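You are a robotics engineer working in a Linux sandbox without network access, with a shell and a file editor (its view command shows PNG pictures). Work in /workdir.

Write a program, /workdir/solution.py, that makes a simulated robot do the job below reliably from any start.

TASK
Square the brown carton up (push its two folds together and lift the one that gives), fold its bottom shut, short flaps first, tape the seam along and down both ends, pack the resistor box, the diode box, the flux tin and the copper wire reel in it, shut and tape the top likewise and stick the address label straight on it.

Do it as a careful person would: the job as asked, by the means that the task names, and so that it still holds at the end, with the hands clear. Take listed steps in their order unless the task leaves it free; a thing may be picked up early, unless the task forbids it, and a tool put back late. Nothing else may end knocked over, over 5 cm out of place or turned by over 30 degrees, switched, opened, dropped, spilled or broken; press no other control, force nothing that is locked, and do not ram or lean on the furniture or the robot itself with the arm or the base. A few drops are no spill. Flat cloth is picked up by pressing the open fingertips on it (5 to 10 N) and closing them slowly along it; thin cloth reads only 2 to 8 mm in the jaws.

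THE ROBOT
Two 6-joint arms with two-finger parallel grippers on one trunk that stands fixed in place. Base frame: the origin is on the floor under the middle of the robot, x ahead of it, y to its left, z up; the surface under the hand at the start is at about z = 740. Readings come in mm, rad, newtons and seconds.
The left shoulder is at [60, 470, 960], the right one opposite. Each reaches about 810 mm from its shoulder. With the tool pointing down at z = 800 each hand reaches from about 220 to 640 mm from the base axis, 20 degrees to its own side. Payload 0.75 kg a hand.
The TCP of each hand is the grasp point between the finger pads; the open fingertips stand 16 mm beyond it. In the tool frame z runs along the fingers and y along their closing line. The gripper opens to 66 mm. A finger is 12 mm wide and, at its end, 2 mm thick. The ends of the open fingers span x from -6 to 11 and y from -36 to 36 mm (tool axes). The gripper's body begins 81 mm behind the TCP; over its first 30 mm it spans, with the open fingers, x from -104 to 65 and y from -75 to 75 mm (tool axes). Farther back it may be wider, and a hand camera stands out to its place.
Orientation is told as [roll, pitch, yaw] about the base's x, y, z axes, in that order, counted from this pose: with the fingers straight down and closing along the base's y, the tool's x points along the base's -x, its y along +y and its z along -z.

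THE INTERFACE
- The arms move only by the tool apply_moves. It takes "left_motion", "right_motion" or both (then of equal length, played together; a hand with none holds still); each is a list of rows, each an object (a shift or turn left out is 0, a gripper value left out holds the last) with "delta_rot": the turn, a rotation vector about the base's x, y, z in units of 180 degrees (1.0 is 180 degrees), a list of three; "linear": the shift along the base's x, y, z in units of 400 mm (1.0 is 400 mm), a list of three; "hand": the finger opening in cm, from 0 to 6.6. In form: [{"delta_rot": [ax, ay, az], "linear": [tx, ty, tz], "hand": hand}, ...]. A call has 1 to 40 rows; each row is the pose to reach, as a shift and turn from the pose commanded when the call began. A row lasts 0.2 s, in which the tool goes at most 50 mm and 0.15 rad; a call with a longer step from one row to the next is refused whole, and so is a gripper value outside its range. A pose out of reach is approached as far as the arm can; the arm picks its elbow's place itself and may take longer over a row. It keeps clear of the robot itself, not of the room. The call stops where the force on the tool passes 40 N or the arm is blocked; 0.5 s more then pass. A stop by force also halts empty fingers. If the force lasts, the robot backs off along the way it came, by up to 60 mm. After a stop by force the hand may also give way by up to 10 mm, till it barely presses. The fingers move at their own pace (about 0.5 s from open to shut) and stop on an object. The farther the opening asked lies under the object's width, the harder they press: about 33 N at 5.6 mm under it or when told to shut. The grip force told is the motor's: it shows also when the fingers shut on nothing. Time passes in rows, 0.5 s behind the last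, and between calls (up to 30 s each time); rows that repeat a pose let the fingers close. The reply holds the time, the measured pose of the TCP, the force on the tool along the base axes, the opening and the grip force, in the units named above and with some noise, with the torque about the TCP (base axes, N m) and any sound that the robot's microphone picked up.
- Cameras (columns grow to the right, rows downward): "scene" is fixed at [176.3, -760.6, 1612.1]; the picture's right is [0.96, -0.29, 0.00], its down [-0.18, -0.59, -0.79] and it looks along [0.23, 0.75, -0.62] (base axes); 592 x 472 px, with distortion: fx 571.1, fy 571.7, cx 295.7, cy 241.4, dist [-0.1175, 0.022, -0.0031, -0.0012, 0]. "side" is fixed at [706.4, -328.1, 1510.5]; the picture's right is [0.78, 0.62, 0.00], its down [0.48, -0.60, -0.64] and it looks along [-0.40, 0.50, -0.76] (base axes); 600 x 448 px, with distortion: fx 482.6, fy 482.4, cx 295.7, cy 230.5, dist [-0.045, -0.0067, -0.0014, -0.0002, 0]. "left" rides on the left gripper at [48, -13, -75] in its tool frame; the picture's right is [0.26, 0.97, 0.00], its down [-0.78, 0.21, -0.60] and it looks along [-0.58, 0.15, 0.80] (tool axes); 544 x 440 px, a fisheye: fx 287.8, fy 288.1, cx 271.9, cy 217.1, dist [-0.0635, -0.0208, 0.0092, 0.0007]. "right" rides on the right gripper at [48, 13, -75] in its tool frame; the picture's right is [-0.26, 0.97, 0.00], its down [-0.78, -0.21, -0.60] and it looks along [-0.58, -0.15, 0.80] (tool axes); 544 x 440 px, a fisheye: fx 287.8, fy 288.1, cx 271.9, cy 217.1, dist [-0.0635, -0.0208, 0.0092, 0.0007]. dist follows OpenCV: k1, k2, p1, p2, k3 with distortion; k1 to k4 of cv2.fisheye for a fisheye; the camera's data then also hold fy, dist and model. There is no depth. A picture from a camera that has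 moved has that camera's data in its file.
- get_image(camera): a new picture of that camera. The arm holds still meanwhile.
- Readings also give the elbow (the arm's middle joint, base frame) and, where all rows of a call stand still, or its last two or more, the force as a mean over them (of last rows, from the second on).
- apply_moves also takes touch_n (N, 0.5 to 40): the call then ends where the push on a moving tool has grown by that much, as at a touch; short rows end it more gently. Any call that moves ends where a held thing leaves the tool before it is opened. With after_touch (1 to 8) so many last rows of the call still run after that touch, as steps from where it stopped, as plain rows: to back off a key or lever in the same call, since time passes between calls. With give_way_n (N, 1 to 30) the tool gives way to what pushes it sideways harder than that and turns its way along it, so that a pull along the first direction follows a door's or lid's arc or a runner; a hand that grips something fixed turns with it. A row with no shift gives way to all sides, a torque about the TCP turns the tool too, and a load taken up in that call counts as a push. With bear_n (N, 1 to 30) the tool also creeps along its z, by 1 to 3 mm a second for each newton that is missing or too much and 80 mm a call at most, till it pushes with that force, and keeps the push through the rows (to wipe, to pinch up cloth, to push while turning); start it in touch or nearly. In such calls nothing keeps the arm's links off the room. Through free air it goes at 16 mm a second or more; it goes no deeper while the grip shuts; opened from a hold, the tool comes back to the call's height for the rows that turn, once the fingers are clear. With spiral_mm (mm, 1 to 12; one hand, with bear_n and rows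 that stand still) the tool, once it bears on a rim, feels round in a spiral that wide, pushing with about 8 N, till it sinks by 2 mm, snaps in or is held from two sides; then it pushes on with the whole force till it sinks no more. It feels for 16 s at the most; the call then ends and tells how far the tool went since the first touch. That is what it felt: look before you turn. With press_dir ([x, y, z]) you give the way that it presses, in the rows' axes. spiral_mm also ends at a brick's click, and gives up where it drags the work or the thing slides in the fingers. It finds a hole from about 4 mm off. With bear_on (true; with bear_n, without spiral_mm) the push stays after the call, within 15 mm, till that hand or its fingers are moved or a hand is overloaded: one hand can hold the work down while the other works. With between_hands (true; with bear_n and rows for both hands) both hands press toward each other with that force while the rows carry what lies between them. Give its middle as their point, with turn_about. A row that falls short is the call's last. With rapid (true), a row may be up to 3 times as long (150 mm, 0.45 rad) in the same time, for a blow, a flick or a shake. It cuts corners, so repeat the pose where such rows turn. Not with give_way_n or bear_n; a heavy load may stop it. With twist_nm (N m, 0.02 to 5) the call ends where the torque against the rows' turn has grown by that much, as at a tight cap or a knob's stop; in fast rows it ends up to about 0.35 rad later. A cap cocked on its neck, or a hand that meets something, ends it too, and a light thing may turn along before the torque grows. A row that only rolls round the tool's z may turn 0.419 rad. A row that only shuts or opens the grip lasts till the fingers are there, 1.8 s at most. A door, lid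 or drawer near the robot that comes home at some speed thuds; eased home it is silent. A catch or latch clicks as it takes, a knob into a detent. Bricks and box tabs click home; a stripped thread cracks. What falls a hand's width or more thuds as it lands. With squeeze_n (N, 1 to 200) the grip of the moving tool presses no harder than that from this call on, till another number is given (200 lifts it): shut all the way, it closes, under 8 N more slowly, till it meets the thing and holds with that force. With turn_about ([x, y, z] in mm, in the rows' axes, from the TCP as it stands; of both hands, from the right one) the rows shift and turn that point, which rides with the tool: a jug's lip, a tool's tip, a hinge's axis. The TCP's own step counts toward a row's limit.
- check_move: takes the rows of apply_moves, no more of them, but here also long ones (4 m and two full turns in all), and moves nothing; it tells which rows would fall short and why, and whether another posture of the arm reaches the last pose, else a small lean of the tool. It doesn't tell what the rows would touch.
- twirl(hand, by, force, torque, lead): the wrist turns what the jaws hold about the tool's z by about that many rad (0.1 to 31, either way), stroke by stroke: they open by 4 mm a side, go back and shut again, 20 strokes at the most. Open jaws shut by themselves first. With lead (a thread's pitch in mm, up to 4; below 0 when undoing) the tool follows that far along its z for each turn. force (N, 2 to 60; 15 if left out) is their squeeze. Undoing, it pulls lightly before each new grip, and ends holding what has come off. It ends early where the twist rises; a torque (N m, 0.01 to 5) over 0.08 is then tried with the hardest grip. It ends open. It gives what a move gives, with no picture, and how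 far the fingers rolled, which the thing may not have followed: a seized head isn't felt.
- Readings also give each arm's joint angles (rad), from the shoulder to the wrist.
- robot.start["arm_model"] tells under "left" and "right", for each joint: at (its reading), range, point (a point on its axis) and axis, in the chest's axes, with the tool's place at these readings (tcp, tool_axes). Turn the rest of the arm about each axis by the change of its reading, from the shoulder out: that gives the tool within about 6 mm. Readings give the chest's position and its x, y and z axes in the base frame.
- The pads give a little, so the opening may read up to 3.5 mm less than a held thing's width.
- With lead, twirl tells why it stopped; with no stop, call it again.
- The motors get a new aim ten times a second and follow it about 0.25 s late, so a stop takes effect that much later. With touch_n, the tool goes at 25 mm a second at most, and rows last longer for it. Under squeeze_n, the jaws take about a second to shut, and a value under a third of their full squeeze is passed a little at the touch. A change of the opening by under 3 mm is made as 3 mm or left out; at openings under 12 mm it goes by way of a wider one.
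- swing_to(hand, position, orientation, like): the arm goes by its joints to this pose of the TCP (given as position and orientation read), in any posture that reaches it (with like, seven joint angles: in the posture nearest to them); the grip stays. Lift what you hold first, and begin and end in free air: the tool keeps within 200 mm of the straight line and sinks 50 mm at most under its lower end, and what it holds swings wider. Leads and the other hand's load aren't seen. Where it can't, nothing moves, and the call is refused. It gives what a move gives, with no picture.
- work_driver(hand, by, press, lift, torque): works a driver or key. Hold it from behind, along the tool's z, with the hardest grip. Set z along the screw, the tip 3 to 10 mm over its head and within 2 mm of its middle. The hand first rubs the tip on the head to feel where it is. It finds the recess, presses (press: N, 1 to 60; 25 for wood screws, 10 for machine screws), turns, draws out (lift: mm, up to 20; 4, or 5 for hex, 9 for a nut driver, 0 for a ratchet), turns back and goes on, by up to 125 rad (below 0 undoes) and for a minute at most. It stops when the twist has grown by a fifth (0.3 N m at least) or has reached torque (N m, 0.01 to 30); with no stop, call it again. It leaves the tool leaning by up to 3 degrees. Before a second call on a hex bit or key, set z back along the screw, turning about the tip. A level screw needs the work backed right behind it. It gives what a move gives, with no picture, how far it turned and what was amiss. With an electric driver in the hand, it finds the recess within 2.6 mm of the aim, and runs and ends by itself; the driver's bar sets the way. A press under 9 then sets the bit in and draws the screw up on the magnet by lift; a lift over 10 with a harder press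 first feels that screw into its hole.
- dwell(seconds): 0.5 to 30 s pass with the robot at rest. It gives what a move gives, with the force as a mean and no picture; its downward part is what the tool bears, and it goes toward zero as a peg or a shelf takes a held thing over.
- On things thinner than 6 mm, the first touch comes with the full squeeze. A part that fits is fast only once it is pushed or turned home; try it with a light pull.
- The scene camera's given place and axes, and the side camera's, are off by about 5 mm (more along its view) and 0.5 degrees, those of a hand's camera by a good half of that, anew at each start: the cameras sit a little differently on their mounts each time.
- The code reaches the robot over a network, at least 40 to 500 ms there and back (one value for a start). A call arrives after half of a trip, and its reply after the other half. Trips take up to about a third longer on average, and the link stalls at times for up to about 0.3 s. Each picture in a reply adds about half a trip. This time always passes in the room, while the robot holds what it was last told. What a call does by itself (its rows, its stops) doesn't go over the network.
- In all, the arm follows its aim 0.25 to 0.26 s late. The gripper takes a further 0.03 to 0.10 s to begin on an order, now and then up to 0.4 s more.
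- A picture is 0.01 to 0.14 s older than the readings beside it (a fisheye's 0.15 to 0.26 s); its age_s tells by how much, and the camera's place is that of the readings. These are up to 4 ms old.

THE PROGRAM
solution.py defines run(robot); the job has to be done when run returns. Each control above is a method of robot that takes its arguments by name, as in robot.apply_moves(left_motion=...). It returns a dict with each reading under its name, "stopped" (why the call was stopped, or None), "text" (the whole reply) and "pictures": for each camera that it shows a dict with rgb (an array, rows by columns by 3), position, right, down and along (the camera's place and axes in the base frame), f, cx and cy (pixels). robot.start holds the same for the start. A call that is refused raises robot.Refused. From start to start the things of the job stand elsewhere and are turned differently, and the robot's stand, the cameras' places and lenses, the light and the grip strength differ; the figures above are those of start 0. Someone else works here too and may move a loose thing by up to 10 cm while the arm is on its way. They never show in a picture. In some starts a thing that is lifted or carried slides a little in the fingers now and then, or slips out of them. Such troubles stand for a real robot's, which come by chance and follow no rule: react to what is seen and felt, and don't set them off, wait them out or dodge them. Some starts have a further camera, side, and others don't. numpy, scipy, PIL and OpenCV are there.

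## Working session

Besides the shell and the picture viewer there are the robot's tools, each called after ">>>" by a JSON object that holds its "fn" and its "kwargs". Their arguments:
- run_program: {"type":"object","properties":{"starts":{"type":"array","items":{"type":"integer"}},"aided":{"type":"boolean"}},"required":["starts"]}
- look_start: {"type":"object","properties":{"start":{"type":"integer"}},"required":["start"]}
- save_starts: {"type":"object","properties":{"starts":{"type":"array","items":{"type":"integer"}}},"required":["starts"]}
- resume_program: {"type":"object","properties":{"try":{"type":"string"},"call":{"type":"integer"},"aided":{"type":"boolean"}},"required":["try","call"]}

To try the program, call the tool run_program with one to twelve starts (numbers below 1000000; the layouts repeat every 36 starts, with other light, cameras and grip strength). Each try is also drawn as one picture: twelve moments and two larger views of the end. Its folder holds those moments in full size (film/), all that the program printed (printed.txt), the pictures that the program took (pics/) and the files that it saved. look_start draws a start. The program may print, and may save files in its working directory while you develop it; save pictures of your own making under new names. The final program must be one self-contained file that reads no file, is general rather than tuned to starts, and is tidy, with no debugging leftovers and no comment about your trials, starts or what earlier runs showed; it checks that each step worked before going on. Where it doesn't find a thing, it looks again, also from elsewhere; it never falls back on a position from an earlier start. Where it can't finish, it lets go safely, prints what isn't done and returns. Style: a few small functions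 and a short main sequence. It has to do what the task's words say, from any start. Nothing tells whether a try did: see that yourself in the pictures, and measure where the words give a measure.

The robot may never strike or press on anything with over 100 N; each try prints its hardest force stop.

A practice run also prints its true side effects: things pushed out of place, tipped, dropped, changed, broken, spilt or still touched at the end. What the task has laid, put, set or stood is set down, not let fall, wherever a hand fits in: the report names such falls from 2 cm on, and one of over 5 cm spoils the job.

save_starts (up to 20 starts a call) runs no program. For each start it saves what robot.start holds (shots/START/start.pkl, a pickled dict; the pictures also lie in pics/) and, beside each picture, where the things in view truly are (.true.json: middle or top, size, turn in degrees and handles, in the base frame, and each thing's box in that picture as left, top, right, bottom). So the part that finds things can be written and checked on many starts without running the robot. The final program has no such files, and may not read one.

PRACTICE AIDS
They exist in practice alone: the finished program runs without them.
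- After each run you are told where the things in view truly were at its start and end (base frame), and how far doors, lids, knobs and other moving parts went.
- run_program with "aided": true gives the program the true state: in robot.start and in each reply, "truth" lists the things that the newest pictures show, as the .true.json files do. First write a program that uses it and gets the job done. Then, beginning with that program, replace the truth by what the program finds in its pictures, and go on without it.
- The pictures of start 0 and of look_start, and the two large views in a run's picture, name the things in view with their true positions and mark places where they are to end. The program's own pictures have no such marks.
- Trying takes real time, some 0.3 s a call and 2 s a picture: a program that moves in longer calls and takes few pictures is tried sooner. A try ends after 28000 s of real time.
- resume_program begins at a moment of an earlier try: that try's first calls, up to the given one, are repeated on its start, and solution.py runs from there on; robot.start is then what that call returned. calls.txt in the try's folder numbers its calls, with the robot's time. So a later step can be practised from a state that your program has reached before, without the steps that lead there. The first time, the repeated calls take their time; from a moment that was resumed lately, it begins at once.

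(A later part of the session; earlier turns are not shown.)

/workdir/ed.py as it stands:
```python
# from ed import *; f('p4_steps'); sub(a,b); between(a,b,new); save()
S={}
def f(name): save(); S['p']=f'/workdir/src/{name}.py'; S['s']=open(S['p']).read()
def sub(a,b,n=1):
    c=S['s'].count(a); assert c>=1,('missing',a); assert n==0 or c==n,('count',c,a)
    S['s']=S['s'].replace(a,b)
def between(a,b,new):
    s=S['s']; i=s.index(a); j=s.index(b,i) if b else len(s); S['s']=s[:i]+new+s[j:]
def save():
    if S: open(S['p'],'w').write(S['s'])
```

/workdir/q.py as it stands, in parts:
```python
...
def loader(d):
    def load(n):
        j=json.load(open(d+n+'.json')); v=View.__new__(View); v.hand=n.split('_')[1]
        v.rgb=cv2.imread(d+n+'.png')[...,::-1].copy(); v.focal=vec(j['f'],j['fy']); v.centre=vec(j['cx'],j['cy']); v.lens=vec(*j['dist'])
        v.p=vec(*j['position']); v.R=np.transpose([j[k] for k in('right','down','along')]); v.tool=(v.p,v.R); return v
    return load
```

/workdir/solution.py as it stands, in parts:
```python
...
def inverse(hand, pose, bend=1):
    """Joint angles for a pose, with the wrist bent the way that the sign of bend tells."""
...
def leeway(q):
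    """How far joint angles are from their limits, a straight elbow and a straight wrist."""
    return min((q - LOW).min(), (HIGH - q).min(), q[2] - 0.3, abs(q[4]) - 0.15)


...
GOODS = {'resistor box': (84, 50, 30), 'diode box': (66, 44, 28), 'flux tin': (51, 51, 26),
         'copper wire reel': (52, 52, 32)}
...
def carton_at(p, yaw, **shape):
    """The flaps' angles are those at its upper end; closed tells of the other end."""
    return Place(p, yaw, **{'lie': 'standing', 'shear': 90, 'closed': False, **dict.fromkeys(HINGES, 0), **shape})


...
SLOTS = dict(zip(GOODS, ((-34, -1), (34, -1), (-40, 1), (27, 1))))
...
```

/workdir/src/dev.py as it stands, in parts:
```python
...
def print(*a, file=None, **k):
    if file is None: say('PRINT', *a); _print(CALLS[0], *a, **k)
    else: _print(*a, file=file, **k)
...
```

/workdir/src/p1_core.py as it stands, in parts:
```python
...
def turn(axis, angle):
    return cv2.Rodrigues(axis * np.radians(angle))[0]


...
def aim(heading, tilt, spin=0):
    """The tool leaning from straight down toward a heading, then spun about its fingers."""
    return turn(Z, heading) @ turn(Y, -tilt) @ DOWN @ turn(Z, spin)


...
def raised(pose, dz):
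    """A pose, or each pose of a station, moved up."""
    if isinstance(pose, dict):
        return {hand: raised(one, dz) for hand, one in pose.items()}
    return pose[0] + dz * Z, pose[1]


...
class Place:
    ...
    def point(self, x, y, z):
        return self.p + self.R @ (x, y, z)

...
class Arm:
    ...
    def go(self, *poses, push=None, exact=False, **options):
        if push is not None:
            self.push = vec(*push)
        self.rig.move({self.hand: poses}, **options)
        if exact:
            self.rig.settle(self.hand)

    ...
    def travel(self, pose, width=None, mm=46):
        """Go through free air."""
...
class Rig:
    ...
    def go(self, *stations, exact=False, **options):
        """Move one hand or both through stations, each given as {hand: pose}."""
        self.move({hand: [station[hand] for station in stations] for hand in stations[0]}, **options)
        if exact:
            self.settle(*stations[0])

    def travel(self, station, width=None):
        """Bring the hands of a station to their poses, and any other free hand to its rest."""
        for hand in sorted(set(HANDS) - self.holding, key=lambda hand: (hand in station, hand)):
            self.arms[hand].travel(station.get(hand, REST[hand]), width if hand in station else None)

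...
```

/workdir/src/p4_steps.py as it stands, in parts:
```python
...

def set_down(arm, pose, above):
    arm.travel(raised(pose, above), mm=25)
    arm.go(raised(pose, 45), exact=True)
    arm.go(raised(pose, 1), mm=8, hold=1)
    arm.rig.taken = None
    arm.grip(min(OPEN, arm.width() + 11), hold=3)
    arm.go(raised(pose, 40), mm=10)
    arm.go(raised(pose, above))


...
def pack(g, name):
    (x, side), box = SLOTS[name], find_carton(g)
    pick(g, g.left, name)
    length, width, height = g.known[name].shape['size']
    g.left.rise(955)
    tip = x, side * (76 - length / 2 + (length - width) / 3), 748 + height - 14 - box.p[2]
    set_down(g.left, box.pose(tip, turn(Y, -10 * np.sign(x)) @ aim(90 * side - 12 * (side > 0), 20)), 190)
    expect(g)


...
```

```bash
cd /workdir && rm -rf src_v9 && cp -r src src_v9 && python3 - <<'E'
from ed import *
f('p4_steps')
sub('''def set_down(arm, pose, above):
    arm.travel(raised(pose, above), mm=25)
    arm.go(raised(pose, 45), exact=True)
    arm.go(raised(pose, 1), mm=8, hold=1)
''','''def set_down(arm, pose, above, snug=0):
    """Lower a good and let it go. Before the last stretch it is shifted by snug, up against a wall."""
    arm.travel(raised(pose, above), mm=25)
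    arm.go(raised(pose, 45), exact=True)
    pose = pose[0] + snug, pose[1]
    arm.go(raised(pose, 42), raised(pose, 1), mm=8, hold=1)
''')
sub('''    set_down(g.left, box.pose(tip, turn(Y, -10 * np.sign(x)) @ aim(90 * side - 12 * (side > 0), 20)), 190)
''','''    pose = box.pose(tip, turn(Y, -10 * np.sign(x)) @ aim(90 * side - 12 * (side > 0), 20))
    set_down(g.left, pose, 190, box.point(0, 6 * side, 0) - box.p)
''')
save()
E
grep -n "def raised" -A8 src/p1_core.py; grep -n "def point" -A4 src/*.py; grep -n "def pose" -A4 src/p3_find.py src/p2_camera.py src/p1_core.py; grep -n "    def go" -A32 src/p1_core.py; grep -n "set_down" src/*.py; ls runs/*/states.pkl | tail -5
```

```text
65:def raised(pose, dz):
66-    """A pose, or each pose of a station, moved up."""
67-    if isinstance(pose, dict):
68-        return {hand: raised(one, dz) for hand, one in pose.items()}
69-    return pose[0] + dz * Z, pose[1]
70-
71-
72-def blend(a, b, t):
73-    return a[0] + (b[0] - a[0]) * t, cv2.Rodrigues(turn_between(a[1], b[1]) * t)[0] @ a[1]
src/p1_core.py:86:    def point(self, x, y, z):
src/p1_core.py-87-        return self.p + self.R @ (x, y, z)
src/p1_core.py-88-
src/p1_core.py-89-    def pose(self, point, R, local=TIP):
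src/p1_core.py-90-        return at(self.point(*point), self.R @ R, local)
src/p1_core.py:89:    def pose(self, point, R, local=TIP):
src/p1_core.py-90-        return at(self.point(*point), self.R @ R, local)
src/p1_core.py-91-
src/p1_core.py-92-    def local(self, point):
src/p1_core.py-93-        return (point - self.p) @ self.R
--
src/p1_core.py:250:    def pose(self):
src/p1_core.py-251-        (p, R), q = self.reading(), self.joints()
src/p1_core.py-252-        (p0, R0), (p1, R1) = forward(self.hand, q), forward(self.hand, q + self.offsets)
src/p1_core.py-253-        return p + p1 - p0, R1 @ R0.T @ R
src/p1_core.py-254-
310:    def go(self, *poses, push=None, exact=False, **options):
311-        if push is not None:
312-            self.push = vec(*push)
313-        self.rig.move({self.hand: poses}, **options)
314-        if exact:
315-            self.rig.settle(self.hand)
316-
317-    def shift(self, x=0, y=0, z=0, **options):
318-        self.go((self.goal[0] + (x, y, z), self.goal[1]), **options)
319-
320-    def land(self, pose, push):
321-        """Come down in small steps and press. Returns how far over the pose a high surface has made it stay."""
322-        for up in (11, 7, 3):
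323-            self.go(raised(pose, up), mm=4)
324-            if self.error()[2] < -4:
325-                break
326-        up = max(0, up - self.error()[2] - 4.5)
327-        self.go(raised(pose, up), push=push, mm=4, hold=1)
328-        return up
329-
330-    def rise(self, height, local=TIP):
331-        higher = raised(self.goal, max(1, height - self.tip(local)[2]))
332-        self.go(within_reach(self.hand, higher, 570), push=(0, 0, 0))
333-
334-    def grip(self, width, hold=2):
335-        self.go(self.goal, width=width, hold=hold)
336-
337-    def gauge(self):
338-        """A function of joint angles: the clearance from the room, the carton, the other arm and the limits."""
339-        other, = (arm_balls(arm.hand, arm.q) for arm in self.rig.arms.values() if arm is not self)
340-        blocks = ROOM + self.rig.blocks
341-
342-        def room(q):
--
414:    def go(self, *stations, exact=False, **options):
415-        """Move one hand or both through stations, each given as {hand: pose}."""
416-        self.move({hand: [station[hand] for station in stations] for hand in stations[0]}, **options)
417-        if exact:
418-            self.settle(*stations[0])
419-
420-    def travel(self, station, width=None):
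421-        """Bring the hands of a station to their poses, and any other free hand to its rest."""
422-        for hand in sorted(set(HANDS) - self.holding, key=lambda hand: (hand in station, hand)):
423-            self.arms[hand].travel(station.get(hand, REST[hand]), width if hand in station else None)
424-
425-    def settle(self, *hands):
426-        """Work off what friction has left of the way, in free air."""
427-        for allowed in (1.5, 1.8, 2.3, 3, 4, 5):
428-            errors = {hand: self.arms[hand].error() for hand in hands}
429-            off = [hand for hand, e in errors.items() if max(norm(e[:3]), norm(e[3:]) / 1.6) > allowed]
430-            if not off:
431-                return
432-            for hand in off:
433-                self.arms[hand].learn()
434-            self.move({hand: [self.arms[hand].goal] for hand in off}, hold=1)
src/dry.py:80:_sd=set_down
src/dry.py:84:    if 'set_down' in where():
src/dry.py:88:def set_down(arm,p,above):
src/p4_steps.py:192:def set_down(arm, pose, above, snug=0):
src/p4_steps.py:209:            set_down(arm, pose, 110)
src/p4_steps.py:258:        set_down(g.arms[hand], grasp(spot, *best_grasp(hand, spot, others)[1:]), 110)
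src/p4_steps.py:750:    set_down(g.left, pose, 190, box.point(0, 6 * side, 0) - box.p)
runs/142_start4120/states.pkl
runs/143_start4118/states.pkl
runs/144_start4120/states.pkl
runs/146_start4126/states.pkl
runs/147_start4126/states.pkl
```

```bash
cd /workdir && python3 - <<'E'
from ed import *
f('p4_steps')
sub("box.point(0, 6 * side, 0) - box.p)","6 * side * box.R[:, 1])")
save()
E
python3 mk.py final && cp solution.py final_v10.py && diff final_v9.py final_v10.py; python3 - <<'E'
import importlib.util, numpy as np
s=importlib.util.spec_from_file_location('s','/workdir/solution.py'); m=importlib.util.module_from_spec(s); s.loader.exec_module(m)
for cx in (370,400):
  for cy,yaw in ((272,0),(285,5),(298,10)):
    box=m.carton_at((cx,cy,792.5),yaw)
    out=[]
    for name,(x,side) in m.SLOTS.items():
        L,W,H=m.GOODS[name]
        tip = x, side * (76 - L / 2 + (L - W) / 3), 748 + H - 14 - box.p[2]
        p=box.pose(tip, m.turn(m.Y, -10 * np.sign(x)) @ m.aim(90 * side - 12 * (side > 0), 20))
        q=(p[0]+6*side*box.R[:,1],p[1])
        out.append([round(float(min(m.leeway(m.inverse(m.LEFT,m.raised(z,u))) for u in (0,45,190))),2) for z in (p,q)])
    print(cx,cy,out)
E
```

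```text
1293c1293,1294
< def set_down(arm, pose, above):
---
> def set_down(arm, pose, above, snug=0):
>     """Lower a good and let it go. Before the last stretch it is shifted by snug, up against a wall."""
1296c1297,1298
<     arm.go(raised(pose, 1), mm=8, hold=1)
---
>     pose = pose[0] + snug, pose[1]
>     arm.go(raised(pose, 42), raised(pose, 1), mm=8, hold=1)
1848c1850,1851
<     set_down(g.left, box.pose(tip, turn(Y, -10 * np.sign(x)) @ aim(90 * side - 12 * (side > 0), 20)), 190)
---
>     pose = box.pose(tip, turn(Y, -10 * np.sign(x)) @ aim(90 * side - 12 * (side > 0), 20))
>     set_down(g.left, pose, 190, 6 * side * box.R[:, 1])
370 272 [[0.55, 0.55], [0.21, 0.21], [0.69, 0.69], [0.52, 0.52]]
370 285 [[0.52, 0.52], [0.18, 0.18], [0.68, 0.69], [0.47, 0.47]]
370 298 [[0.49, 0.49], [0.15, 0.15], [0.68, 0.68], [0.42, 0.42]]
400 272 [[0.61, 0.61], [0.27, 0.27], [0.67, 0.68], [0.59, 0.6]]
400 285 [[0.58, 0.58], [0.24, 0.24], [0.67, 0.67], [0.54, 0.54]]
400 298 [[0.54, 0.54], [0.21, 0.21], [0.66, 0.67], [0.49, 0.49]]
```

>>> {"fn": "run_program", "kwargs": {"starts": [4179,4143,4183,4184,4185,4186,4187,4188,4189,4190,4191,4192], "aided": false}}

```text
start 4179: the program ran to its end; ended at 1776 s after 887 calls; force stops 0; side effects: none; picture: runs/155_start4179/film.png
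truly, at the start (base frame, mm): resistor box middle [330.0, 0.0, 755.0], turned -151.0 degrees; brown carton inside top [414.0, 334.0, 818.0], turned -96.0 degrees; diode box middle [479.0, 16.0, 754.0], turned -110.0 degrees; flux tin middle [473.0, -76.0, 753.0], turned 138.0 degrees; copper wire reel middle [341.0, -102.0, 756.0], turned 139.0 degrees; address label middle [584.0, -27.0, 815.0], turned -84.0 degrees; brown carton left bottom flap middle [377.0, 373.0, 748.0], turned to 0.0 degrees (shut 90.0, open 0.0); brown carton front bottom flap middle [370.0, 339.0, 742.0], turned to 0.0 degrees (shut 90.0, open 0.0); brown carton left wall middle [462.0, 364.0, 748.0], turned to 2.0 degrees (shut 90.0, open 0.0); red tape gun middle [457.0, 560.0, 769.0], turned 0.0 degrees; brown carton left top flap middle [546.0, 355.0, 748.0], turned to 0.0 degrees (shut 90.0, open 0.0); brown carton back bottom flap middle [354.0, 190.0, 751.0], turned to 0.0 degrees (shut 90.0, open 0.0); brown carton front top flap middle [546.0, 320.0, 742.0], turned to 0.0 degrees (shut 90.0, open 0.0); wiring chart middle [687.0, -390.0, 894.0], turned -90.0 degrees; brown carton back wall middle [442.0, 180.0, 751.0], turned to 178.0 degrees (shut 90.0, open 0.0); brown carton right wall middle [438.0, 145.0, 744.0], turned to 2.0 degrees (shut 90.0, open 0.0)
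truly, at the end (base frame, mm): brown carton middle [439.0, 120.0, 792.0], turned -148.0 degrees; resistor box middle [392.0, 142.0, 761.0], turned 123.0 degrees; brown carton inside top [399.0, 185.0, 748.0], turned -148.0 degrees; diode box middle [446.0, 166.0, 760.0], turned -57.0 degrees; flux tin middle [333.0, 194.0, 760.0], turned -80.0 degrees; copper wire reel middle [389.0, 228.0, 762.0], turned -97.0 degrees; address label middle [417.0, 148.0, 845.0], turned -59.0 degrees; green banana plug middle [298.0, -225.0, 746.0], turned 90.0 degrees; red banana plug middle [360.0, -227.0, 746.0], turned 90.0 degrees; black banana plug middle [329.0, -192.0, 746.0], turned 90.0 degrees; blue banana plug middle [391.0, -189.0, 746.0], turned 90.0 degrees; yellow banana plug middle [422.0, -223.0, 746.0], turned 90.0 degrees; brown carton back top flap middle [373.0, 214.0, 843.0], turned to 90.2 degrees (shut 90.0, open 0.0); brown carton back wall middle [353.0, 247.0, 792.0], turned to 92.6 degrees (shut 90.0, open 0.0); brown carton left top flap middle [460.0, 221.0, 831.0], turned to 101.7 degrees (shut 90.0, open 0.0); red tape gun middle [467.0, 553.0, 769.0], turned 0.0 degrees
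truly, parts that move: brown carton left bottom flap turns from 90 (shut) to 0 (open) degrees: 0 at the start, 0 to 169.9 on the way, 89.7 at the end; brown carton front bottom flap turns from 90 (shut) to 0 (open) degrees: 0 at the start, -1.5 to 90.6 on the way, 90 at the end; brown carton left wall turns from 90 (shut) to 0 (open) degrees: 2 at the start, 2 to 135 on the way, 87.4 at the end; brown carton left top flap turns from 90 (shut) to 0 (open) degrees: 0 at the start, -9.5 to 170.8 on the way, 101.7 at the end; brown carton back bottom flap turns from 90 (shut) to 0 (open) degrees: 0 at the start, -7.9 to 90.7 on the way, 90 at the end; brown carton front top flap turns from 90 (shut) to 0 (open) degrees: 0 at the start, -94.3 to 90.7 on the way, 90.7 at the end; brown carton back wall turns from 90 (shut) to 0 (open) degrees: 178 at the start, 45 to 178 on the way, 92.6 at the end; brown carton right wall turns from 90 (shut) to 0 (open) degrees: 2 at the start, 2 to 135 on the way, 87.4 at the end

start 4143: the program ran to its end; ended at 1897 s after 978 calls; force stops 1, the hardest at 40 N; side effects: none; picture: runs/155_start4143/film.png
truly, at the start (base frame, mm): resistor box middle [330.0, 0.0, 755.0], turned -151.0 degrees; brown carton inside top [414.0, 334.0, 818.0], turned -96.0 degrees; diode box middle [479.0, 16.0, 754.0], turned -110.0 degrees; flux tin middle [473.0, -76.0, 753.0], turned 138.0 degrees; copper wire reel middle [341.0, -102.0, 756.0], turned 139.0 degrees; address label middle [584.0, -27.0, 815.0], turned -84.0 degrees; brown carton front bottom flap middle [370.0, 339.0, 742.0], turned to 0.0 degrees (shut 90.0, open 0.0); brown carton left bottom flap middle [377.0, 373.0, 748.0], turned to 0.0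 degrees (shut 90.0, open 0.0); brown carton back bottom flap middle [354.0, 190.0, 751.0], turned to 0.0 degrees (shut 90.0, open 0.0); brown carton left wall middle [462.0, 364.0, 748.0], turned to 2.0 degrees (shut 90.0, open 0.0); brown carton back wall middle [442.0, 180.0, 751.0], turned to 178.0 degrees (shut 90.0, open 0.0); brown carton left top flap middle [546.0, 355.0, 748.0], turned to 0.0 degrees (shut 90.0, open 0.0); brown carton front top flap middle [546.0, 320.0, 742.0], turned to 0.0 degrees (shut 90.0, open 0.0); brown carton back top flap middle [531.0, 171.0, 751.0], turned to 0.0 degrees (shut 90.0, open 0.0); red tape gun middle [457.0, 560.0, 769.0], turned 0.0 degrees; wiring chart middle [687.0, -390.0, 894.0], turned -90.0 degrees
truly, at the end (base frame, mm): brown carton middle [432.0, 118.0, 792.0], turned -147.0 degrees; resistor box middle [380.0, 137.0, 762.0], turned 123.0 degrees; brown carton inside top [390.0, 182.0, 748.0], turned -147.0 degrees; diode box middle [437.0, 163.0, 760.0], turned -54.0 degrees; flux tin middle [328.0, 191.0, 760.0], turned -80.0 degrees; copper wire reel middle [379.0, 224.0, 762.0], turned -65.0 degrees; address label middle [406.0, 148.0, 845.0], turned -57.0 degrees; green banana plug middle [298.0, -225.0, 746.0], turned 90.0 degrees; red banana plug middle [360.0, -227.0, 746.0], turned 90.0 degrees; black banana plug middle [329.0, -192.0, 746.0], turned 90.0 degrees; blue banana plug middle [391.0, -189.0, 746.0], turned 90.0 degrees; yellow banana plug middle [422.0, -223.0, 746.0], turned 90.0 degrees; brown carton back top flap middle [363.0, 210.0, 843.0], turned to 90.4 degrees (shut 90.0, open 0.0); brown carton left top flap middle [450.0, 220.0, 834.0], turned to 98.0 degrees (shut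 90.0, open 0.0); brown carton back wall middle [342.0, 242.0, 792.0], turned to 92.6 degrees (shut 90.0, open 0.0); brown carton left wall middle [480.0, 242.0, 792.0], turned to 87.4 degrees (shut 90.0, open 0.0)
truly, parts that move: brown carton front bottom flap turns from 90 (shut) to 0 (open) degrees: 0 at the start, -1.5 to 90.6 on the way, 90 at the end; brown carton left bottom flap turns from 90 (shut) to 0 (open) degrees: 0 at the start, 0 to 167.2 on the way, 89.7 at the end; brown carton back bottom flap turns from 90 (shut) to 0 (open) degrees: 0 at the start, -7 to 90.6 on the way, 90 at the end; brown carton left wall turns from 90 (shut) to 0 (open) degrees: 2 at the start, 2 to 135 on the way, 87.4 at the end; brown carton back wall turns from 90 (shut) to 0 (open) degrees: 178 at the start, 45 to 178 on the way, 92.6 at the end; brown carton left top flap turns from 90 (shut) to 0 (open) degrees: 0 at the start, -8 to 165.5 on the way, 98 at the end; brown carton front top flap turns from 90 (shut) to 0 (open) degrees: 0 at the start, -101.5 to 90.5 on the way, 90.5 at the end; brown carton back top flap turns from 90 (shut) to 0 (open) degrees: 0 at the start, -100.5 to 90.7 on the way, 90.4 at the end
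pack the goods: it is not in the fingers
move the diode box out of the way: stopped in row 1 (right hand): the force on the tool passed its limit at 40 N (the readings are from after the stop); the commanded pose is now the measured one

start 4183: the program ran to its end; ended at 1645 s after 870 calls; force stops 0; side effects: none; picture: runs/155_start4183/film.png
truly, at the start (base frame, mm): resistor box middle [333.0, 11.0, 755.0], turned -110.0 degrees; brown carton inside top [374.0, 343.0, 818.0], turned -98.0 degrees; diode box middle [483.0, -2.0, 754.0], turned -117.0 degrees; flux tin middle [413.0, -103.0, 753.0], turned -171.0 degrees; copper wire reel middle [315.0, -110.0, 756.0], turned 60.0 degrees; address label middle [585.0, -26.0, 815.0], turned -112.0 degrees; brown carton right wall middle [394.0, 154.0, 744.0], turned to 2.0 degrees (shut 90.0, open 0.0); blue banana plug middle [391.0, -189.0, 746.0], turned 90.0 degrees; black banana plug middle [329.0, -192.0, 746.0], turned 90.0 degrees; brown carton right bottom flap middle [309.0, 165.0, 744.0], turned to -0.0 degrees (shut 90.0, open 0.0); brown carton left bottom flap middle [338.0, 384.0, 748.0], turned to 0.0 degrees (shut 90.0, open 0.0); brown carton back wall middle [398.0, 189.0, 751.0], turned to 178.0 degrees (shut 90.0, open 0.0); brown carton left wall middle [423.0, 372.0, 748.0], turned to 2.0 degrees (shut 90.0, open 0.0); brown carton front bottom flap middle [330.0, 349.0, 742.0], turned to 0.0 degrees (shut 90.0, open 0.0); brown carton back bottom flap middle [310.0, 201.0, 751.0], turned to 0.0 degrees (shut 90.0, open 0.0); red banana plug middle [360.0, -227.0, 746.0], turned 90.0 degrees
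truly, at the end (base frame, mm): brown carton middle [426.0, 122.0, 792.0], turned -146.0 degrees; resistor box middle [369.0, 137.0, 762.0], turned -57.0 degrees; brown carton inside top [383.0, 186.0, 748.0], turned -146.0 degrees; diode box middle [430.0, 168.0, 760.0], turned -54.0 degrees; flux tin middle [327.0, 200.0, 760.0], turned -28.0 degrees; copper wire reel middle [369.0, 232.0, 762.0], turned -84.0 degrees; address label middle [401.0, 156.0, 845.0], turned -56.0 degrees; green banana plug middle [298.0, -225.0, 746.0], turned 90.0 degrees; red banana plug middle [360.0, -227.0, 746.0], turned 90.0 degrees; black banana plug middle [329.0, -192.0, 746.0], turned 90.0 degrees; brown carton back top flap middle [357.0, 215.0, 843.0], turned to 90.3 degrees (shut 90.0, open 0.0); blue banana plug middle [391.0, -189.0, 746.0], turned 90.0 degrees; yellow banana plug middle [422.0, -223.0, 746.0], turned 90.0 degrees; brown carton left top flap middle [443.0, 224.0, 833.0], turned to 98.8 degrees (shut 90.0, open 0.0); brown carton back wall middle [335.0, 246.0, 792.0], turned to 92.6 degrees (shut 90.0, open 0.0); red tape gun middle [437.0, 538.0, 769.0], turned -1.0 degrees
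truly, parts that move: brown carton right wall turns from 90 (shut) to 0 (open) degrees: 2 at the start, 2 to 135 on the way, 87.4 at the end; brown carton right bottom flap turns from 90 (shut) to 0 (open) degrees: -0 at the start, -0 to 170.6 on the way, 89.7 at the end; brown carton left bottom flap turns from 90 (shut) to 0 (open) degrees: 0 at the start, 0 to 165.5 on the way, 89.7 at the end; brown carton back wall turns from 90 (shut) to 0 (open) degrees: 178 at the start, 45 to 178 on the way, 92.6 at the end; brown carton left wall turns from 90 (shut) to 0 (open) degrees: 2 at the start, 2 to 135 on the way, 87.4 at the end; brown carton front bottom flap turns from 90 (shut) to 0 (open) degrees: 0 at the start, -1.5 to 90.5 on the way, 90 at the end; brown carton back bottom flap turns from 90 (shut) to 0 (open) degrees: 0 at the start, -7.3 to 90.7 on the way, 90 at the end; brown carton back top flap turns from 90 (shut) to 0 (open) degrees: 0 at the start, -98.8 to 90.6 on the way, 90.3 at the end
pack the goods: it is not in the fingers

start 4184: the program ran to its end; ended at 1789 s after 947 calls; force stops 0; side effects: none; picture: runs/155_start4184/film.png
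truly, at the start (base frame, mm): resistor box middle [318.0, 65.0, 755.0], turned -17.0 degrees; brown carton inside top [385.0, 353.0, 818.0], turned -95.0 degrees; diode box middle [423.0, 25.0, 754.0], turned -166.0 degrees; flux tin middle [453.0, -61.0, 753.0], turned 81.0 degrees; copper wire reel middle [332.0, -50.0, 756.0], turned 75.0 degrees; address label middle [565.0, -47.0, 815.0], turned -84.0 degrees; brown carton left bottom flap middle [348.0, 392.0, 748.0], turned to 0.0 degrees (shut 90.0, open 0.0); brown carton left wall middle [433.0, 384.0, 748.0], turned to 2.0 degrees (shut 90.0, open 0.0); red tape gun middle [443.0, 551.0, 769.0], turned 1.0 degrees; brown carton front bottom flap middle [341.0, 357.0, 742.0], turned to 0.0 degrees (shut 90.0, open 0.0); brown carton left top flap middle [517.0, 376.0, 748.0], turned to 0.0 degrees (shut 90.0, open 0.0); black banana plug middle [329.0, -192.0, 746.0], turned 90.0 degrees; brown carton front top flap middle [518.0, 341.0, 742.0], turned to 0.0 degrees (shut 90.0, open 0.0); blue banana plug middle [391.0, -189.0, 746.0], turned 90.0 degrees; brown carton right bottom flap middle [328.0, 173.0, 744.0], turned to -0.0 degrees (shut 90.0, open 0.0); green banana plug middle [298.0, -225.0, 746.0], turned 90.0 degrees
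truly, at the end (base frame, mm): brown carton middle [427.0, 125.0, 792.0], turned -145.0 degrees; resistor box middle [369.0, 139.0, 762.0], turned -55.0 degrees; brown carton inside top [383.0, 188.0, 748.0], turned -145.0 degrees; diode box middle [428.0, 168.0, 760.0], turned -55.0 degrees; flux tin middle [327.0, 203.0, 760.0], turned -118.0 degrees; copper wire reel middle [370.0, 235.0, 762.0], turned -171.0 degrees; address label middle [399.0, 160.0, 845.0], turned -56.0 degrees; green banana plug middle [298.0, -225.0, 746.0], turned 90.0 degrees; red banana plug middle [360.0, -227.0, 746.0], turned 90.0 degrees; black banana plug middle [329.0, -192.0, 746.0], turned 90.0 degrees; brown carton back top flap middle [356.0, 216.0, 843.0], turned to 90.1 degrees (shut 90.0, open 0.0); blue banana plug middle [391.0, -189.0, 746.0], turned 90.0 degrees; yellow banana plug middle [422.0, -223.0, 746.0], turned 90.0 degrees; brown carton left top flap middle [442.0, 227.0, 835.0], turned to 95.5 degrees (shut 90.0, open 0.0); brown carton back wall middle [334.0, 247.0, 792.0], turned to 92.6 degrees (shut 90.0, open 0.0); red tape gun middle [443.0, 553.0, 769.0], turned -1.0 degrees
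truly, parts that move: brown carton left bottom flap turns from 90 (shut) to 0 (open) degrees: 0 at the start, 0 to 164.8 on the way, 89.7 at the end; brown carton left wall turns from 90 (shut) to 0 (open) degrees: 2 at the start, 2 to 135 on the way, 87.4 at the end; brown carton front bottom flap turns from 90 (shut) to 0 (open) degrees: 0 at the start, -3.1 to 90.5 on the way, 90 at the end; brown carton left top flap turns from 90 (shut) to 0 (open) degrees: 0 at the start, -6.3 to 164.2 on the way, 95.5 at the end; brown carton front top flap turns from 90 (shut) to 0 (open) degrees: 0 at the start, -97.8 to 90.5 on the way, 90.5 at the end; brown carton right bottom flap turns from 90 (shut) to 0 (open) degrees: -0 at the start, -0 to 165.8 on the way, 89.7 at the end; brown carton right wall turns from 90 (shut) to 0 (open) degrees: 2 at the start, 2 to 135 on the way, 87.4 at the end; brown carton back bottom flap turns from 90 (shut) to 0 (open) degrees: 0 at the start, -6.7 to 90.6 on the way, 90 at the end
square the carton up: a fingertip slides over its fold

start 4185: the program ran to its end; ended at 1674 s after 816 calls; force stops 0; side effects: none; picture: runs/155_start4185/film.png
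truly, at the start (base frame, mm): resistor box middle [339.0, 12.0, 755.0], turned -132.0 degrees; brown carton inside top [381.0, 337.0, 818.0], turned -78.0 degrees; diode box middle [473.0, 32.0, 754.0], turned 82.0 degrees; flux tin middle [453.0, -99.0, 753.0], turned 80.0 degrees; copper wire reel middle [326.0, -87.0, 756.0], turned -91.0 degrees; address label middle [573.0, -23.0, 815.0], turned -108.0 degrees; brown carton left bottom flap middle [334.0, 363.0, 748.0], turned to 0.0 degrees (shut 90.0, open 0.0); brown carton front bottom flap middle [338.0, 328.0, 742.0], turned to 0.0 degrees (shut 90.0, open 0.0); brown carton left wall middle [417.0, 381.0, 748.0], turned to 2.0 degrees (shut 90.0, open 0.0); brown carton back bottom flap middle [369.0, 181.0, 751.0], turned to 0.0 degrees (shut 90.0, open 0.0); brown carton back wall middle [456.0, 200.0, 751.0], turned to 178.0 degrees (shut 90.0, open 0.0); brown carton left top flap middle [500.0, 399.0, 748.0], turned to 0.0 degrees (shut 90.0, open 0.0); brown carton front top flap middle [511.0, 365.0, 742.0], turned to 0.0 degrees (shut 90.0, open 0.0); black banana plug middle [329.0, -192.0, 746.0], turned 90.0 degrees; blue banana plug middle [391.0, -189.0, 746.0], turned 90.0 degrees; brown carton right wall middle [463.0, 165.0, 744.0], turned to 2.0 degrees (shut 90.0, open 0.0)
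truly, at the end (base frame, mm): brown carton middle [418.0, 116.0, 792.0], turned -147.0 degrees; resistor box middle [366.0, 135.0, 762.0], turned -57.0 degrees; diode box middle [420.0, 160.0, 760.0], turned 125.0 degrees; flux tin middle [321.0, 200.0, 759.0], turned -128.0 degrees; copper wire reel middle [368.0, 230.0, 762.0], turned 22.0 degrees; address label middle [393.0, 148.0, 845.0], turned -59.0 degrees; green banana plug middle [298.0, -225.0, 746.0], turned 90.0 degrees; red banana plug middle [360.0, -227.0, 746.0], turned 90.0 degrees; black banana plug middle [329.0, -192.0, 746.0], turned 90.0 degrees; brown carton back top flap middle [351.0, 210.0, 843.0], turned to 90.2 degrees (shut 90.0, open 0.0); blue banana plug middle [391.0, -189.0, 746.0], turned 90.0 degrees; yellow banana plug middle [422.0, -223.0, 746.0], turned 90.0 degrees; brown carton left top flap middle [437.0, 218.0, 834.0], turned to 98.4 degrees (shut 90.0, open 0.0); brown carton back wall middle [330.0, 242.0, 792.0], turned to 92.5 degrees (shut 90.0, open 0.0); red tape gun middle [423.0, 548.0, 769.0], turned -1.0 degrees; brown carton left wall middle [468.0, 240.0, 792.0], turned to 87.5 degrees (shut 90.0, open 0.0)
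truly, parts that move: brown carton left bottom flap turns from 90 (shut) to 0 (open) degrees: 0 at the start, 0 to 165.1 on the way, 89.7 at the end; brown carton front bottom flap turns from 90 (shut) to 0 (open) degrees: 0 at the start, -1.5 to 90.5 on the way, 90 at the end; brown carton left wall turns from 90 (shut) to 0 (open) degrees: 2 at the start, 2 to 135 on the way, 87.5 at the end; brown carton back bottom flap turns from 90 (shut) to 0 (open) degrees: 0 at the start, -7.1 to 90.6 on the way, 90 at the end; brown carton back wall turns from 90 (shut) to 0 (open) degrees: 178 at the start, 45 to 178 on the way, 92.5 at the end; brown carton left top flap turns from 90 (shut) to 0 (open) degrees: 0 at the start, -9.3 to 163.9 on the way, 98.4 at the end; brown carton front top flap turns from 90 (shut) to 0 (open) degrees: 0 at the start, -92.1 to 90.5 on the way, 90.5 at the end; brown carton right wall turns from 90 (shut) to 0 (open) degrees: 2 at the start, 2 to 135 on the way, 87.5 at the end
move the resistor box out of the way: stopped in row 5 (right hand): the held thing left the tool; the commanded pose is now the measured one

start 4186: the program ran to its end; ended at 1797 s after 948 calls; force stops 0; side effects: none; picture: runs/155_start4186/film.png
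truly, at the start (base frame, mm): resistor box middle [327.0, 11.0, 755.0], turned -165.0 degrees; brown carton inside top [353.0, 342.0, 818.0], turned -92.0 degrees; diode box middle [430.0, -3.0, 754.0], turned -24.0 degrees; flux tin middle [439.0, -119.0, 753.0], turned -100.0 degrees; copper wire reel middle [298.0, -91.0, 756.0], turned 58.0 degrees; address label middle [556.0, -50.0, 815.0], turned -118.0 degrees; brown carton left wall middle [399.0, 376.0, 748.0], turned to 2.0 degrees (shut 90.0, open 0.0); brown carton right bottom flap middle [306.0, 159.0, 744.0], turned to -0.0 degrees (shut 90.0, open 0.0); red tape gun middle [429.0, 537.0, 769.0], turned 0.0 degrees; brown carton left bottom flap middle [314.0, 379.0, 748.0], turned to 0.0 degrees (shut 90.0, open 0.0); brown carton back bottom flap middle [303.0, 194.0, 751.0], turned to 0.0 degrees (shut 90.0, open 0.0); brown carton right wall middle [391.0, 155.0, 744.0], turned to 2.0 degrees (shut 90.0, open 0.0); brown carton front bottom flap middle [309.0, 344.0, 742.0], turned to 0.0 degrees (shut 90.0, open 0.0); brown carton left top flap middle [484.0, 372.0, 748.0], turned to 0.0 degrees (shut 90.0, open 0.0); brown carton back wall middle [392.0, 191.0, 751.0], turned to 178.0 degrees (shut 90.0, open 0.0); brown carton front top flap middle [487.0, 337.0, 742.0], turned to 0.0 degrees (shut 90.0, open 0.0)
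truly, at the end (base frame, mm): brown carton middle [422.0, 116.0, 792.0], turned -147.0 degrees; resistor box middle [369.0, 133.0, 762.0], turned -57.0 degrees; brown carton inside top [380.0, 180.0, 748.0], turned -147.0 degrees; diode box middle [425.0, 160.0, 760.0], turned -55.0 degrees; flux tin middle [323.0, 195.0, 760.0], turned 86.0 degrees; copper wire reel middle [367.0, 225.0, 762.0], turned 169.0 degrees; address label middle [396.0, 146.0, 845.0], turned -57.0 degrees; green banana plug middle [298.0, -225.0, 746.0], turned 90.0 degrees; red banana plug middle [360.0, -227.0, 746.0], turned 90.0 degrees; black banana plug middle [326.0, -195.0, 746.0], turned 8.0 degrees; brown carton back top flap middle [354.0, 209.0, 843.0], turned to 90.2 degrees (shut 90.0, open 0.0); yellow banana plug middle [422.0, -223.0, 746.0], turned 90.0 degrees; blue banana plug middle [405.0, -189.0, 746.0], turned 97.0 degrees; brown carton left top flap middle [440.0, 217.0, 833.0], turned to 99.0 degrees (shut 90.0, open 0.0); brown carton back wall middle [333.0, 241.0, 792.0], turned to 92.6 degrees (shut 90.0, open 0.0); red tape gun middle [434.0, 530.0, 769.0], turned 1.0 degrees
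truly, parts that move: brown carton left wall turns from 90 (shut) to 0 (open) degrees: 2 at the start, 2 to 135 on the way, 87.4 at the end; brown carton right bottom flap turns from 90 (shut) to 0 (open) degrees: -0 at the start, -0 to 165 on the way, 89.7 at the end; brown carton left bottom flap turns from 90 (shut) to 0 (open) degrees: 0 at the start, 0 to 164.7 on the way, 89.7 at the end; brown carton back bottom flap turns from 90 (shut) to 0 (open) degrees: 0 at the start, -6.8 to 90.6 on the way, 90 at the end; brown carton right wall turns from 90 (shut) to 0 (open) degrees: 2 at the start, 2 to 135 on the way, 87.4 at the end; brown carton front bottom flap turns from 90 (shut) to 0 (open) degrees: 0 at the start, -1.5 to 90.5 on the way, 90 at the end; brown carton left top flap turns from 90 (shut) to 0 (open) degrees: 0 at the start, -7.9 to 164.7 on the way, 99 at the end; brown carton back wall turns from 90 (shut) to 0 (open) degrees: 178 at the start, 45 to 178 on the way, 92.6 at the end
tape the seam: stopped in row 7 (left hand): the held thing left the tool; the commanded pose is now the measured one
pack the goods: stopped in row 4 (left hand): the held thing left the tool; the commanded pose is now the measured one
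move the resistor box out of the way: stopped in row 5 (left hand): the held thing left the tool; the commanded pose is now the measured one

start 4187: the program ran to its end; ended at 1731 s after 880 calls; force stops 0; side effects: none; picture: runs/155_start4187/film.png
truly, at the start (base frame, mm): resistor box middle [330.0, 131.0, 755.0], turned -6.0 degrees; brown carton inside top [471.0, 393.0, 818.0], turned -90.0 degrees; diode box middle [440.0, 62.0, 754.0], turned 129.0 degrees; flux tin middle [408.0, -56.0, 753.0], turned -114.0 degrees; copper wire reel middle [310.0, -6.0, 756.0], turned -13.0 degrees; address label middle [550.0, 47.0, 815.0], turned -80.0 degrees; black banana plug middle [329.0, -142.0, 746.0], turned 90.0 degrees; blue banana plug middle [391.0, -139.0, 746.0], turned 90.0 degrees; brown carton left bottom flap middle [430.0, 428.0, 748.0], turned to 0.0 degrees (shut 90.0, open 0.0); green banana plug middle [298.0, -175.0, 746.0], turned 90.0 degrees; brown carton front bottom flap middle [426.0, 392.0, 742.0], turned to 0.0 degrees (shut 90.0, open 0.0); red banana plug middle [360.0, -177.0, 746.0], turned 90.0 degrees; brown carton left wall middle [515.0, 428.0, 748.0], turned to 2.0 degrees (shut 90.0, open 0.0); yellow banana plug middle [422.0, -173.0, 746.0], turned 90.0 degrees; red tape gun middle [433.0, 597.0, 769.0], turned 1.0 degrees; brown carton right bottom flap middle [432.0, 207.0, 744.0], turned to -0.0 degrees (shut 90.0, open 0.0)
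truly, at the end (base frame, mm): brown carton middle [420.0, 125.0, 792.0], turned -146.0 degrees; resistor box middle [369.0, 144.0, 761.0], turned -56.0 degrees; brown carton inside top [377.0, 189.0, 748.0], turned -146.0 degrees; diode box middle [425.0, 171.0, 761.0], turned 126.0 degrees; flux tin middle [322.0, 206.0, 759.0], turned 81.0 degrees; copper wire reel middle [366.0, 236.0, 762.0], turned -136.0 degrees; address label middle [394.0, 160.0, 845.0], turned -57.0 degrees; green banana plug middle [298.0, -175.0, 746.0], turned 90.0 degrees; red banana plug middle [360.0, -177.0, 746.0], turned 90.0 degrees; brown carton back top flap middle [350.0, 217.0, 843.0], turned to 90.2 degrees (shut 90.0, open 0.0); black banana plug middle [329.0, -142.0, 746.0], turned 90.0 degrees; yellow banana plug middle [422.0, -173.0, 746.0], turned 90.0 degrees; brown carton left top flap middle [437.0, 227.0, 834.0], turned to 98.3 degrees (shut 90.0, open 0.0); blue banana plug middle [391.0, -139.0, 746.0], turned 90.0 degrees; brown carton back wall middle [329.0, 249.0, 792.0], turned to 92.6 degrees (shut 90.0, open 0.0); brown carton front top flap middle [399.0, 157.0, 843.0], turned to 90.5 degrees (shut 90.0, open 0.0)
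truly, parts that move: brown carton left bottom flap turns from 90 (shut) to 0 (open) degrees: 0 at the start, 0 to 163.6 on the way, 89.7 at the end; brown carton front bottom flap turns from 90 (shut) to 0 (open) degrees: 0 at the start, -1.5 to 90.5 on the way, 90 at the end; brown carton left wall turns from 90 (shut) to 0 (open) degrees: 2 at the start, 2 to 135 on the way, 87.4 at the end; brown carton right bottom flap turns from 90 (shut) to 0 (open) degrees: -0 at the start, -0 to 172 on the way, 89.7 at the end; brown carton back bottom flap turns from 90 (shut) to 0 (open) degrees: 0 at the start, -7.1 to 90.6 on the way, 90 at the end; brown carton right wall turns from 90 (shut) to 0 (open) degrees: 2 at the start, 2 to 135 on the way, 87.4 at the end; brown carton back wall turns from 90 (shut) to 0 (open) degrees: 178 at the start, 45 to 178 on the way, 92.6 at the end; brown carton left top flap turns from 90 (shut) to 0 (open) degrees: 0 at the start, -6.1 to 164.4 on the way, 98.3 at the end

start 4188: the program ran to its end; ended at 1664 s after 894 calls; force stops 0; side effects: none; picture: runs/155_start4188/film.png
truly, at the start (base frame, mm): resistor box middle [322.0, 54.0, 755.0], turned -87.0 degrees; brown carton inside top [395.0, 395.0, 818.0], turned -90.0 degrees; diode box middle [410.0, 62.0, 754.0], turned -94.0 degrees; flux tin middle [455.0, -38.0, 753.0], turned -156.0 degrees; copper wire reel middle [320.0, -46.0, 756.0], turned -90.0 degrees; address label middle [545.0, 25.0, 815.0], turned -90.0 degrees; blue banana plug middle [391.0, -139.0, 746.0], turned 90.0 degrees; black banana plug middle [329.0, -142.0, 746.0], turned 90.0 degrees; label feeder middle [571.0, 25.0, 777.0], turned -90.0 degrees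; brown carton right bottom flap middle [355.0, 210.0, 744.0], turned to -0.0 degrees (shut 90.0, open 0.0); red banana plug middle [360.0, -177.0, 746.0], turned 90.0 degrees; green banana plug middle [298.0, -175.0, 746.0], turned 90.0 degrees; yellow banana plug middle [422.0, -173.0, 746.0], turned 90.0 degrees; brown carton left bottom flap middle [355.0, 430.0, 748.0], turned to 0.0 degrees (shut 90.0, open 0.0); brown carton right wall middle [440.0, 210.0, 744.0], turned to 2.0 degrees (shut 90.0, open 0.0); brown carton front bottom flap middle [351.0, 395.0, 742.0], turned to 0.0 degrees (shut 90.0, open 0.0)
truly, at the end (base frame, mm): brown carton middle [424.0, 123.0, 792.0], turned -147.0 degrees; resistor box middle [367.0, 139.0, 762.0], turned -57.0 degrees; brown carton inside top [382.0, 188.0, 748.0], turned -147.0 degrees; diode box middle [427.0, 167.0, 760.0], turned -57.0 degrees; flux tin middle [318.0, 200.0, 760.0], turned -28.0 degrees; copper wire reel middle [369.0, 235.0, 762.0], turned 20.0 degrees; address label middle [397.0, 161.0, 845.0], turned -57.0 degrees; green banana plug middle [298.0, -175.0, 746.0], turned 90.0 degrees; red banana plug middle [360.0, -177.0, 746.0], turned 90.0 degrees; brown carton back top flap middle [356.0, 216.0, 843.0], turned to 90.1 degrees (shut 90.0, open 0.0); black banana plug middle [329.0, -142.0, 746.0], turned 90.0 degrees; brown carton left top flap middle [442.0, 225.0, 837.0], turned to 93.6 degrees (shut 90.0, open 0.0); yellow banana plug middle [422.0, -173.0, 746.0], turned 90.0 degrees; brown carton back wall middle [335.0, 248.0, 792.0], turned to 92.5 degrees (shut 90.0, open 0.0); blue banana plug middle [391.0, -139.0, 746.0], turned 90.0 degrees; brown carton front top flap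 middle [404.0, 155.0, 843.0], turned to 90.4 degrees (shut 90.0, open 0.0)
truly, parts that move: brown carton right bottom flap turns from 90 (shut) to 0 (open) degrees: -0 at the start, -0 to 164.6 on the way, 89.7 at the end; brown carton left bottom flap turns from 90 (shut) to 0 (open) degrees: 0 at the start, 0 to 163.7 on the way, 89.7 at the end; brown carton right wall turns from 90 (shut) to 0 (open) degrees: 2 at the start, 2 to 135 on the way, 87.5 at the end; brown carton front bottom flap turns from 90 (shut) to 0 (open) degrees: 0 at the start, -1.9 to 90.5 on the way, 90 at the end; brown carton back bottom flap turns from 90 (shut) to 0 (open) degrees: 0 at the start, -7.4 to 90.6 on the way, 90 at the end; brown carton back wall turns from 90 (shut) to 0 (open) degrees: 178 at the start, 45 to 178 on the way, 92.5 at the end; brown carton left wall turns from 90 (shut) to 0 (open) degrees: 2 at the start, 2 to 135 on the way, 87.5 at the end; brown carton right top flap turns from 90 (shut) to 0 (open) degrees: -0 at the start, -0 to 162.5 on the way, 94.3 at the end
tape the seam: stopped in row 5 (left hand): the held thing left the tool; the commanded pose is now the measured one

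start 4189: the program ran to its end; ended at 1757 s after 795 calls; force stops 0; side effects: none; picture: runs/155_start4189/film.png
truly, at the start (base frame, mm): resistor box middle [296.0, 14.0, 755.0], turned 74.0 degrees; brown carton inside top [395.0, 345.0, 818.0], turned -90.0 degrees; diode box middle [450.0, 29.0, 754.0], turned 63.0 degrees; flux tin middle [406.0, -80.0, 753.0], turned -90.0 degrees; copper wire reel middle [320.0, -96.0, 756.0], turned -90.0 degrees; address label middle [545.0, -25.0, 815.0], turned -90.0 degrees; brown carton left bottom flap middle [355.0, 380.0, 748.0], turned to 0.0 degrees (shut 90.0, open 0.0); brown carton front bottom flap middle [351.0, 345.0, 742.0], turned to 0.0 degrees (shut 90.0, open 0.0); brown carton right bottom flap middle [355.0, 160.0, 744.0], turned to -0.0 degrees (shut 90.0, open 0.0); brown carton back bottom flap middle [351.0, 195.0, 751.0], turned to 0.0 degrees (shut 90.0, open 0.0); brown carton left wall middle [440.0, 380.0, 748.0], turned to 2.0 degrees (shut 90.0, open 0.0); brown carton right wall middle [440.0, 160.0, 744.0], turned to 2.0 degrees (shut 90.0, open 0.0); black banana plug middle [329.0, -192.0, 746.0], turned 90.0 degrees; brown carton back wall middle [440.0, 195.0, 751.0], turned to 178.0 degrees (shut 90.0, open 0.0); blue banana plug middle [391.0, -189.0, 746.0], turned 90.0 degrees; green banana plug middle [298.0, -225.0, 746.0], turned 90.0 degrees
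truly, at the end (base frame, mm): brown carton middle [420.0, 125.0, 792.0], turned -145.0 degrees; diode box middle [424.0, 172.0, 760.0], turned 127.0 degrees; flux tin middle [321.0, 206.0, 759.0], turned 120.0 degrees; copper wire reel middle [364.0, 237.0, 762.0], turned 139.0 degrees; address label middle [394.0, 163.0, 845.0], turned -55.0 degrees; green banana plug middle [298.0, -225.0, 746.0], turned 90.0 degrees; red banana plug middle [360.0, -227.0, 746.0], turned 90.0 degrees; black banana plug middle [329.0, -192.0, 746.0], turned 90.0 degrees; blue banana plug middle [391.0, -189.0, 746.0], turned 90.0 degrees; brown carton back top flap middle [349.0, 216.0, 843.0], turned to 90.1 degrees (shut 90.0, open 0.0); yellow banana plug middle [422.0, -223.0, 746.0], turned 90.0 degrees; brown carton left top flap middle [435.0, 227.0, 837.0], turned to 93.5 degrees (shut 90.0, open 0.0); brown carton back wall middle [327.0, 247.0, 792.0], turned to 92.6 degrees (shut 90.0, open 0.0); red tape gun middle [440.0, 548.0, 769.0], turned -2.0 degrees; brown carton left wall middle [465.0, 251.0, 792.0], turned to 87.4 degrees (shut 90.0, open 0.0); brown carton front top flap middle [399.0, 157.0, 843.0], turned to 90.4 degrees (shut 90.0, open 0.0)
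truly, parts that move: brown carton left bottom flap turns from 90 (shut) to 0 (open) degrees: 0 at the start, 0 to 162.3 on the way, 89.7 at the end; brown carton front bottom flap turns from 90 (shut) to 0 (open) degrees: 0 at the start, -1.5 to 90.4 on the way, 90 at the end; brown carton right bottom flap turns from 90 (shut) to 0 (open) degrees: -0 at the start, -0 to 162.5 on the way, 89.7 at the end; brown carton back bottom flap turns from 90 (shut) to 0 (open) degrees: 0 at the start, -5.7 to 90.4 on the way, 90 at the end; brown carton left wall turns from 90 (shut) to 0 (open) degrees: 2 at the start, 2 to 135 on the way, 87.4 at the end; brown carton right wall turns from 90 (shut) to 0 (open) degrees: 2 at the start, 2 to 135 on the way, 87.4 at the end; brown carton back wall turns from 90 (shut) to 0 (open) degrees: 178 at the start, 45 to 178 on the way, 92.6 at the end; brown carton right top flap turns from 90 (shut) to 0 (open) degrees: -0 at the start, -0 to 170.7 on the way, 96.9 at the end

start 4190: the program ran to its end; ended at 528 s after 250 calls; force stops 0; side effects: none; picture: runs/155_start4190/film.png
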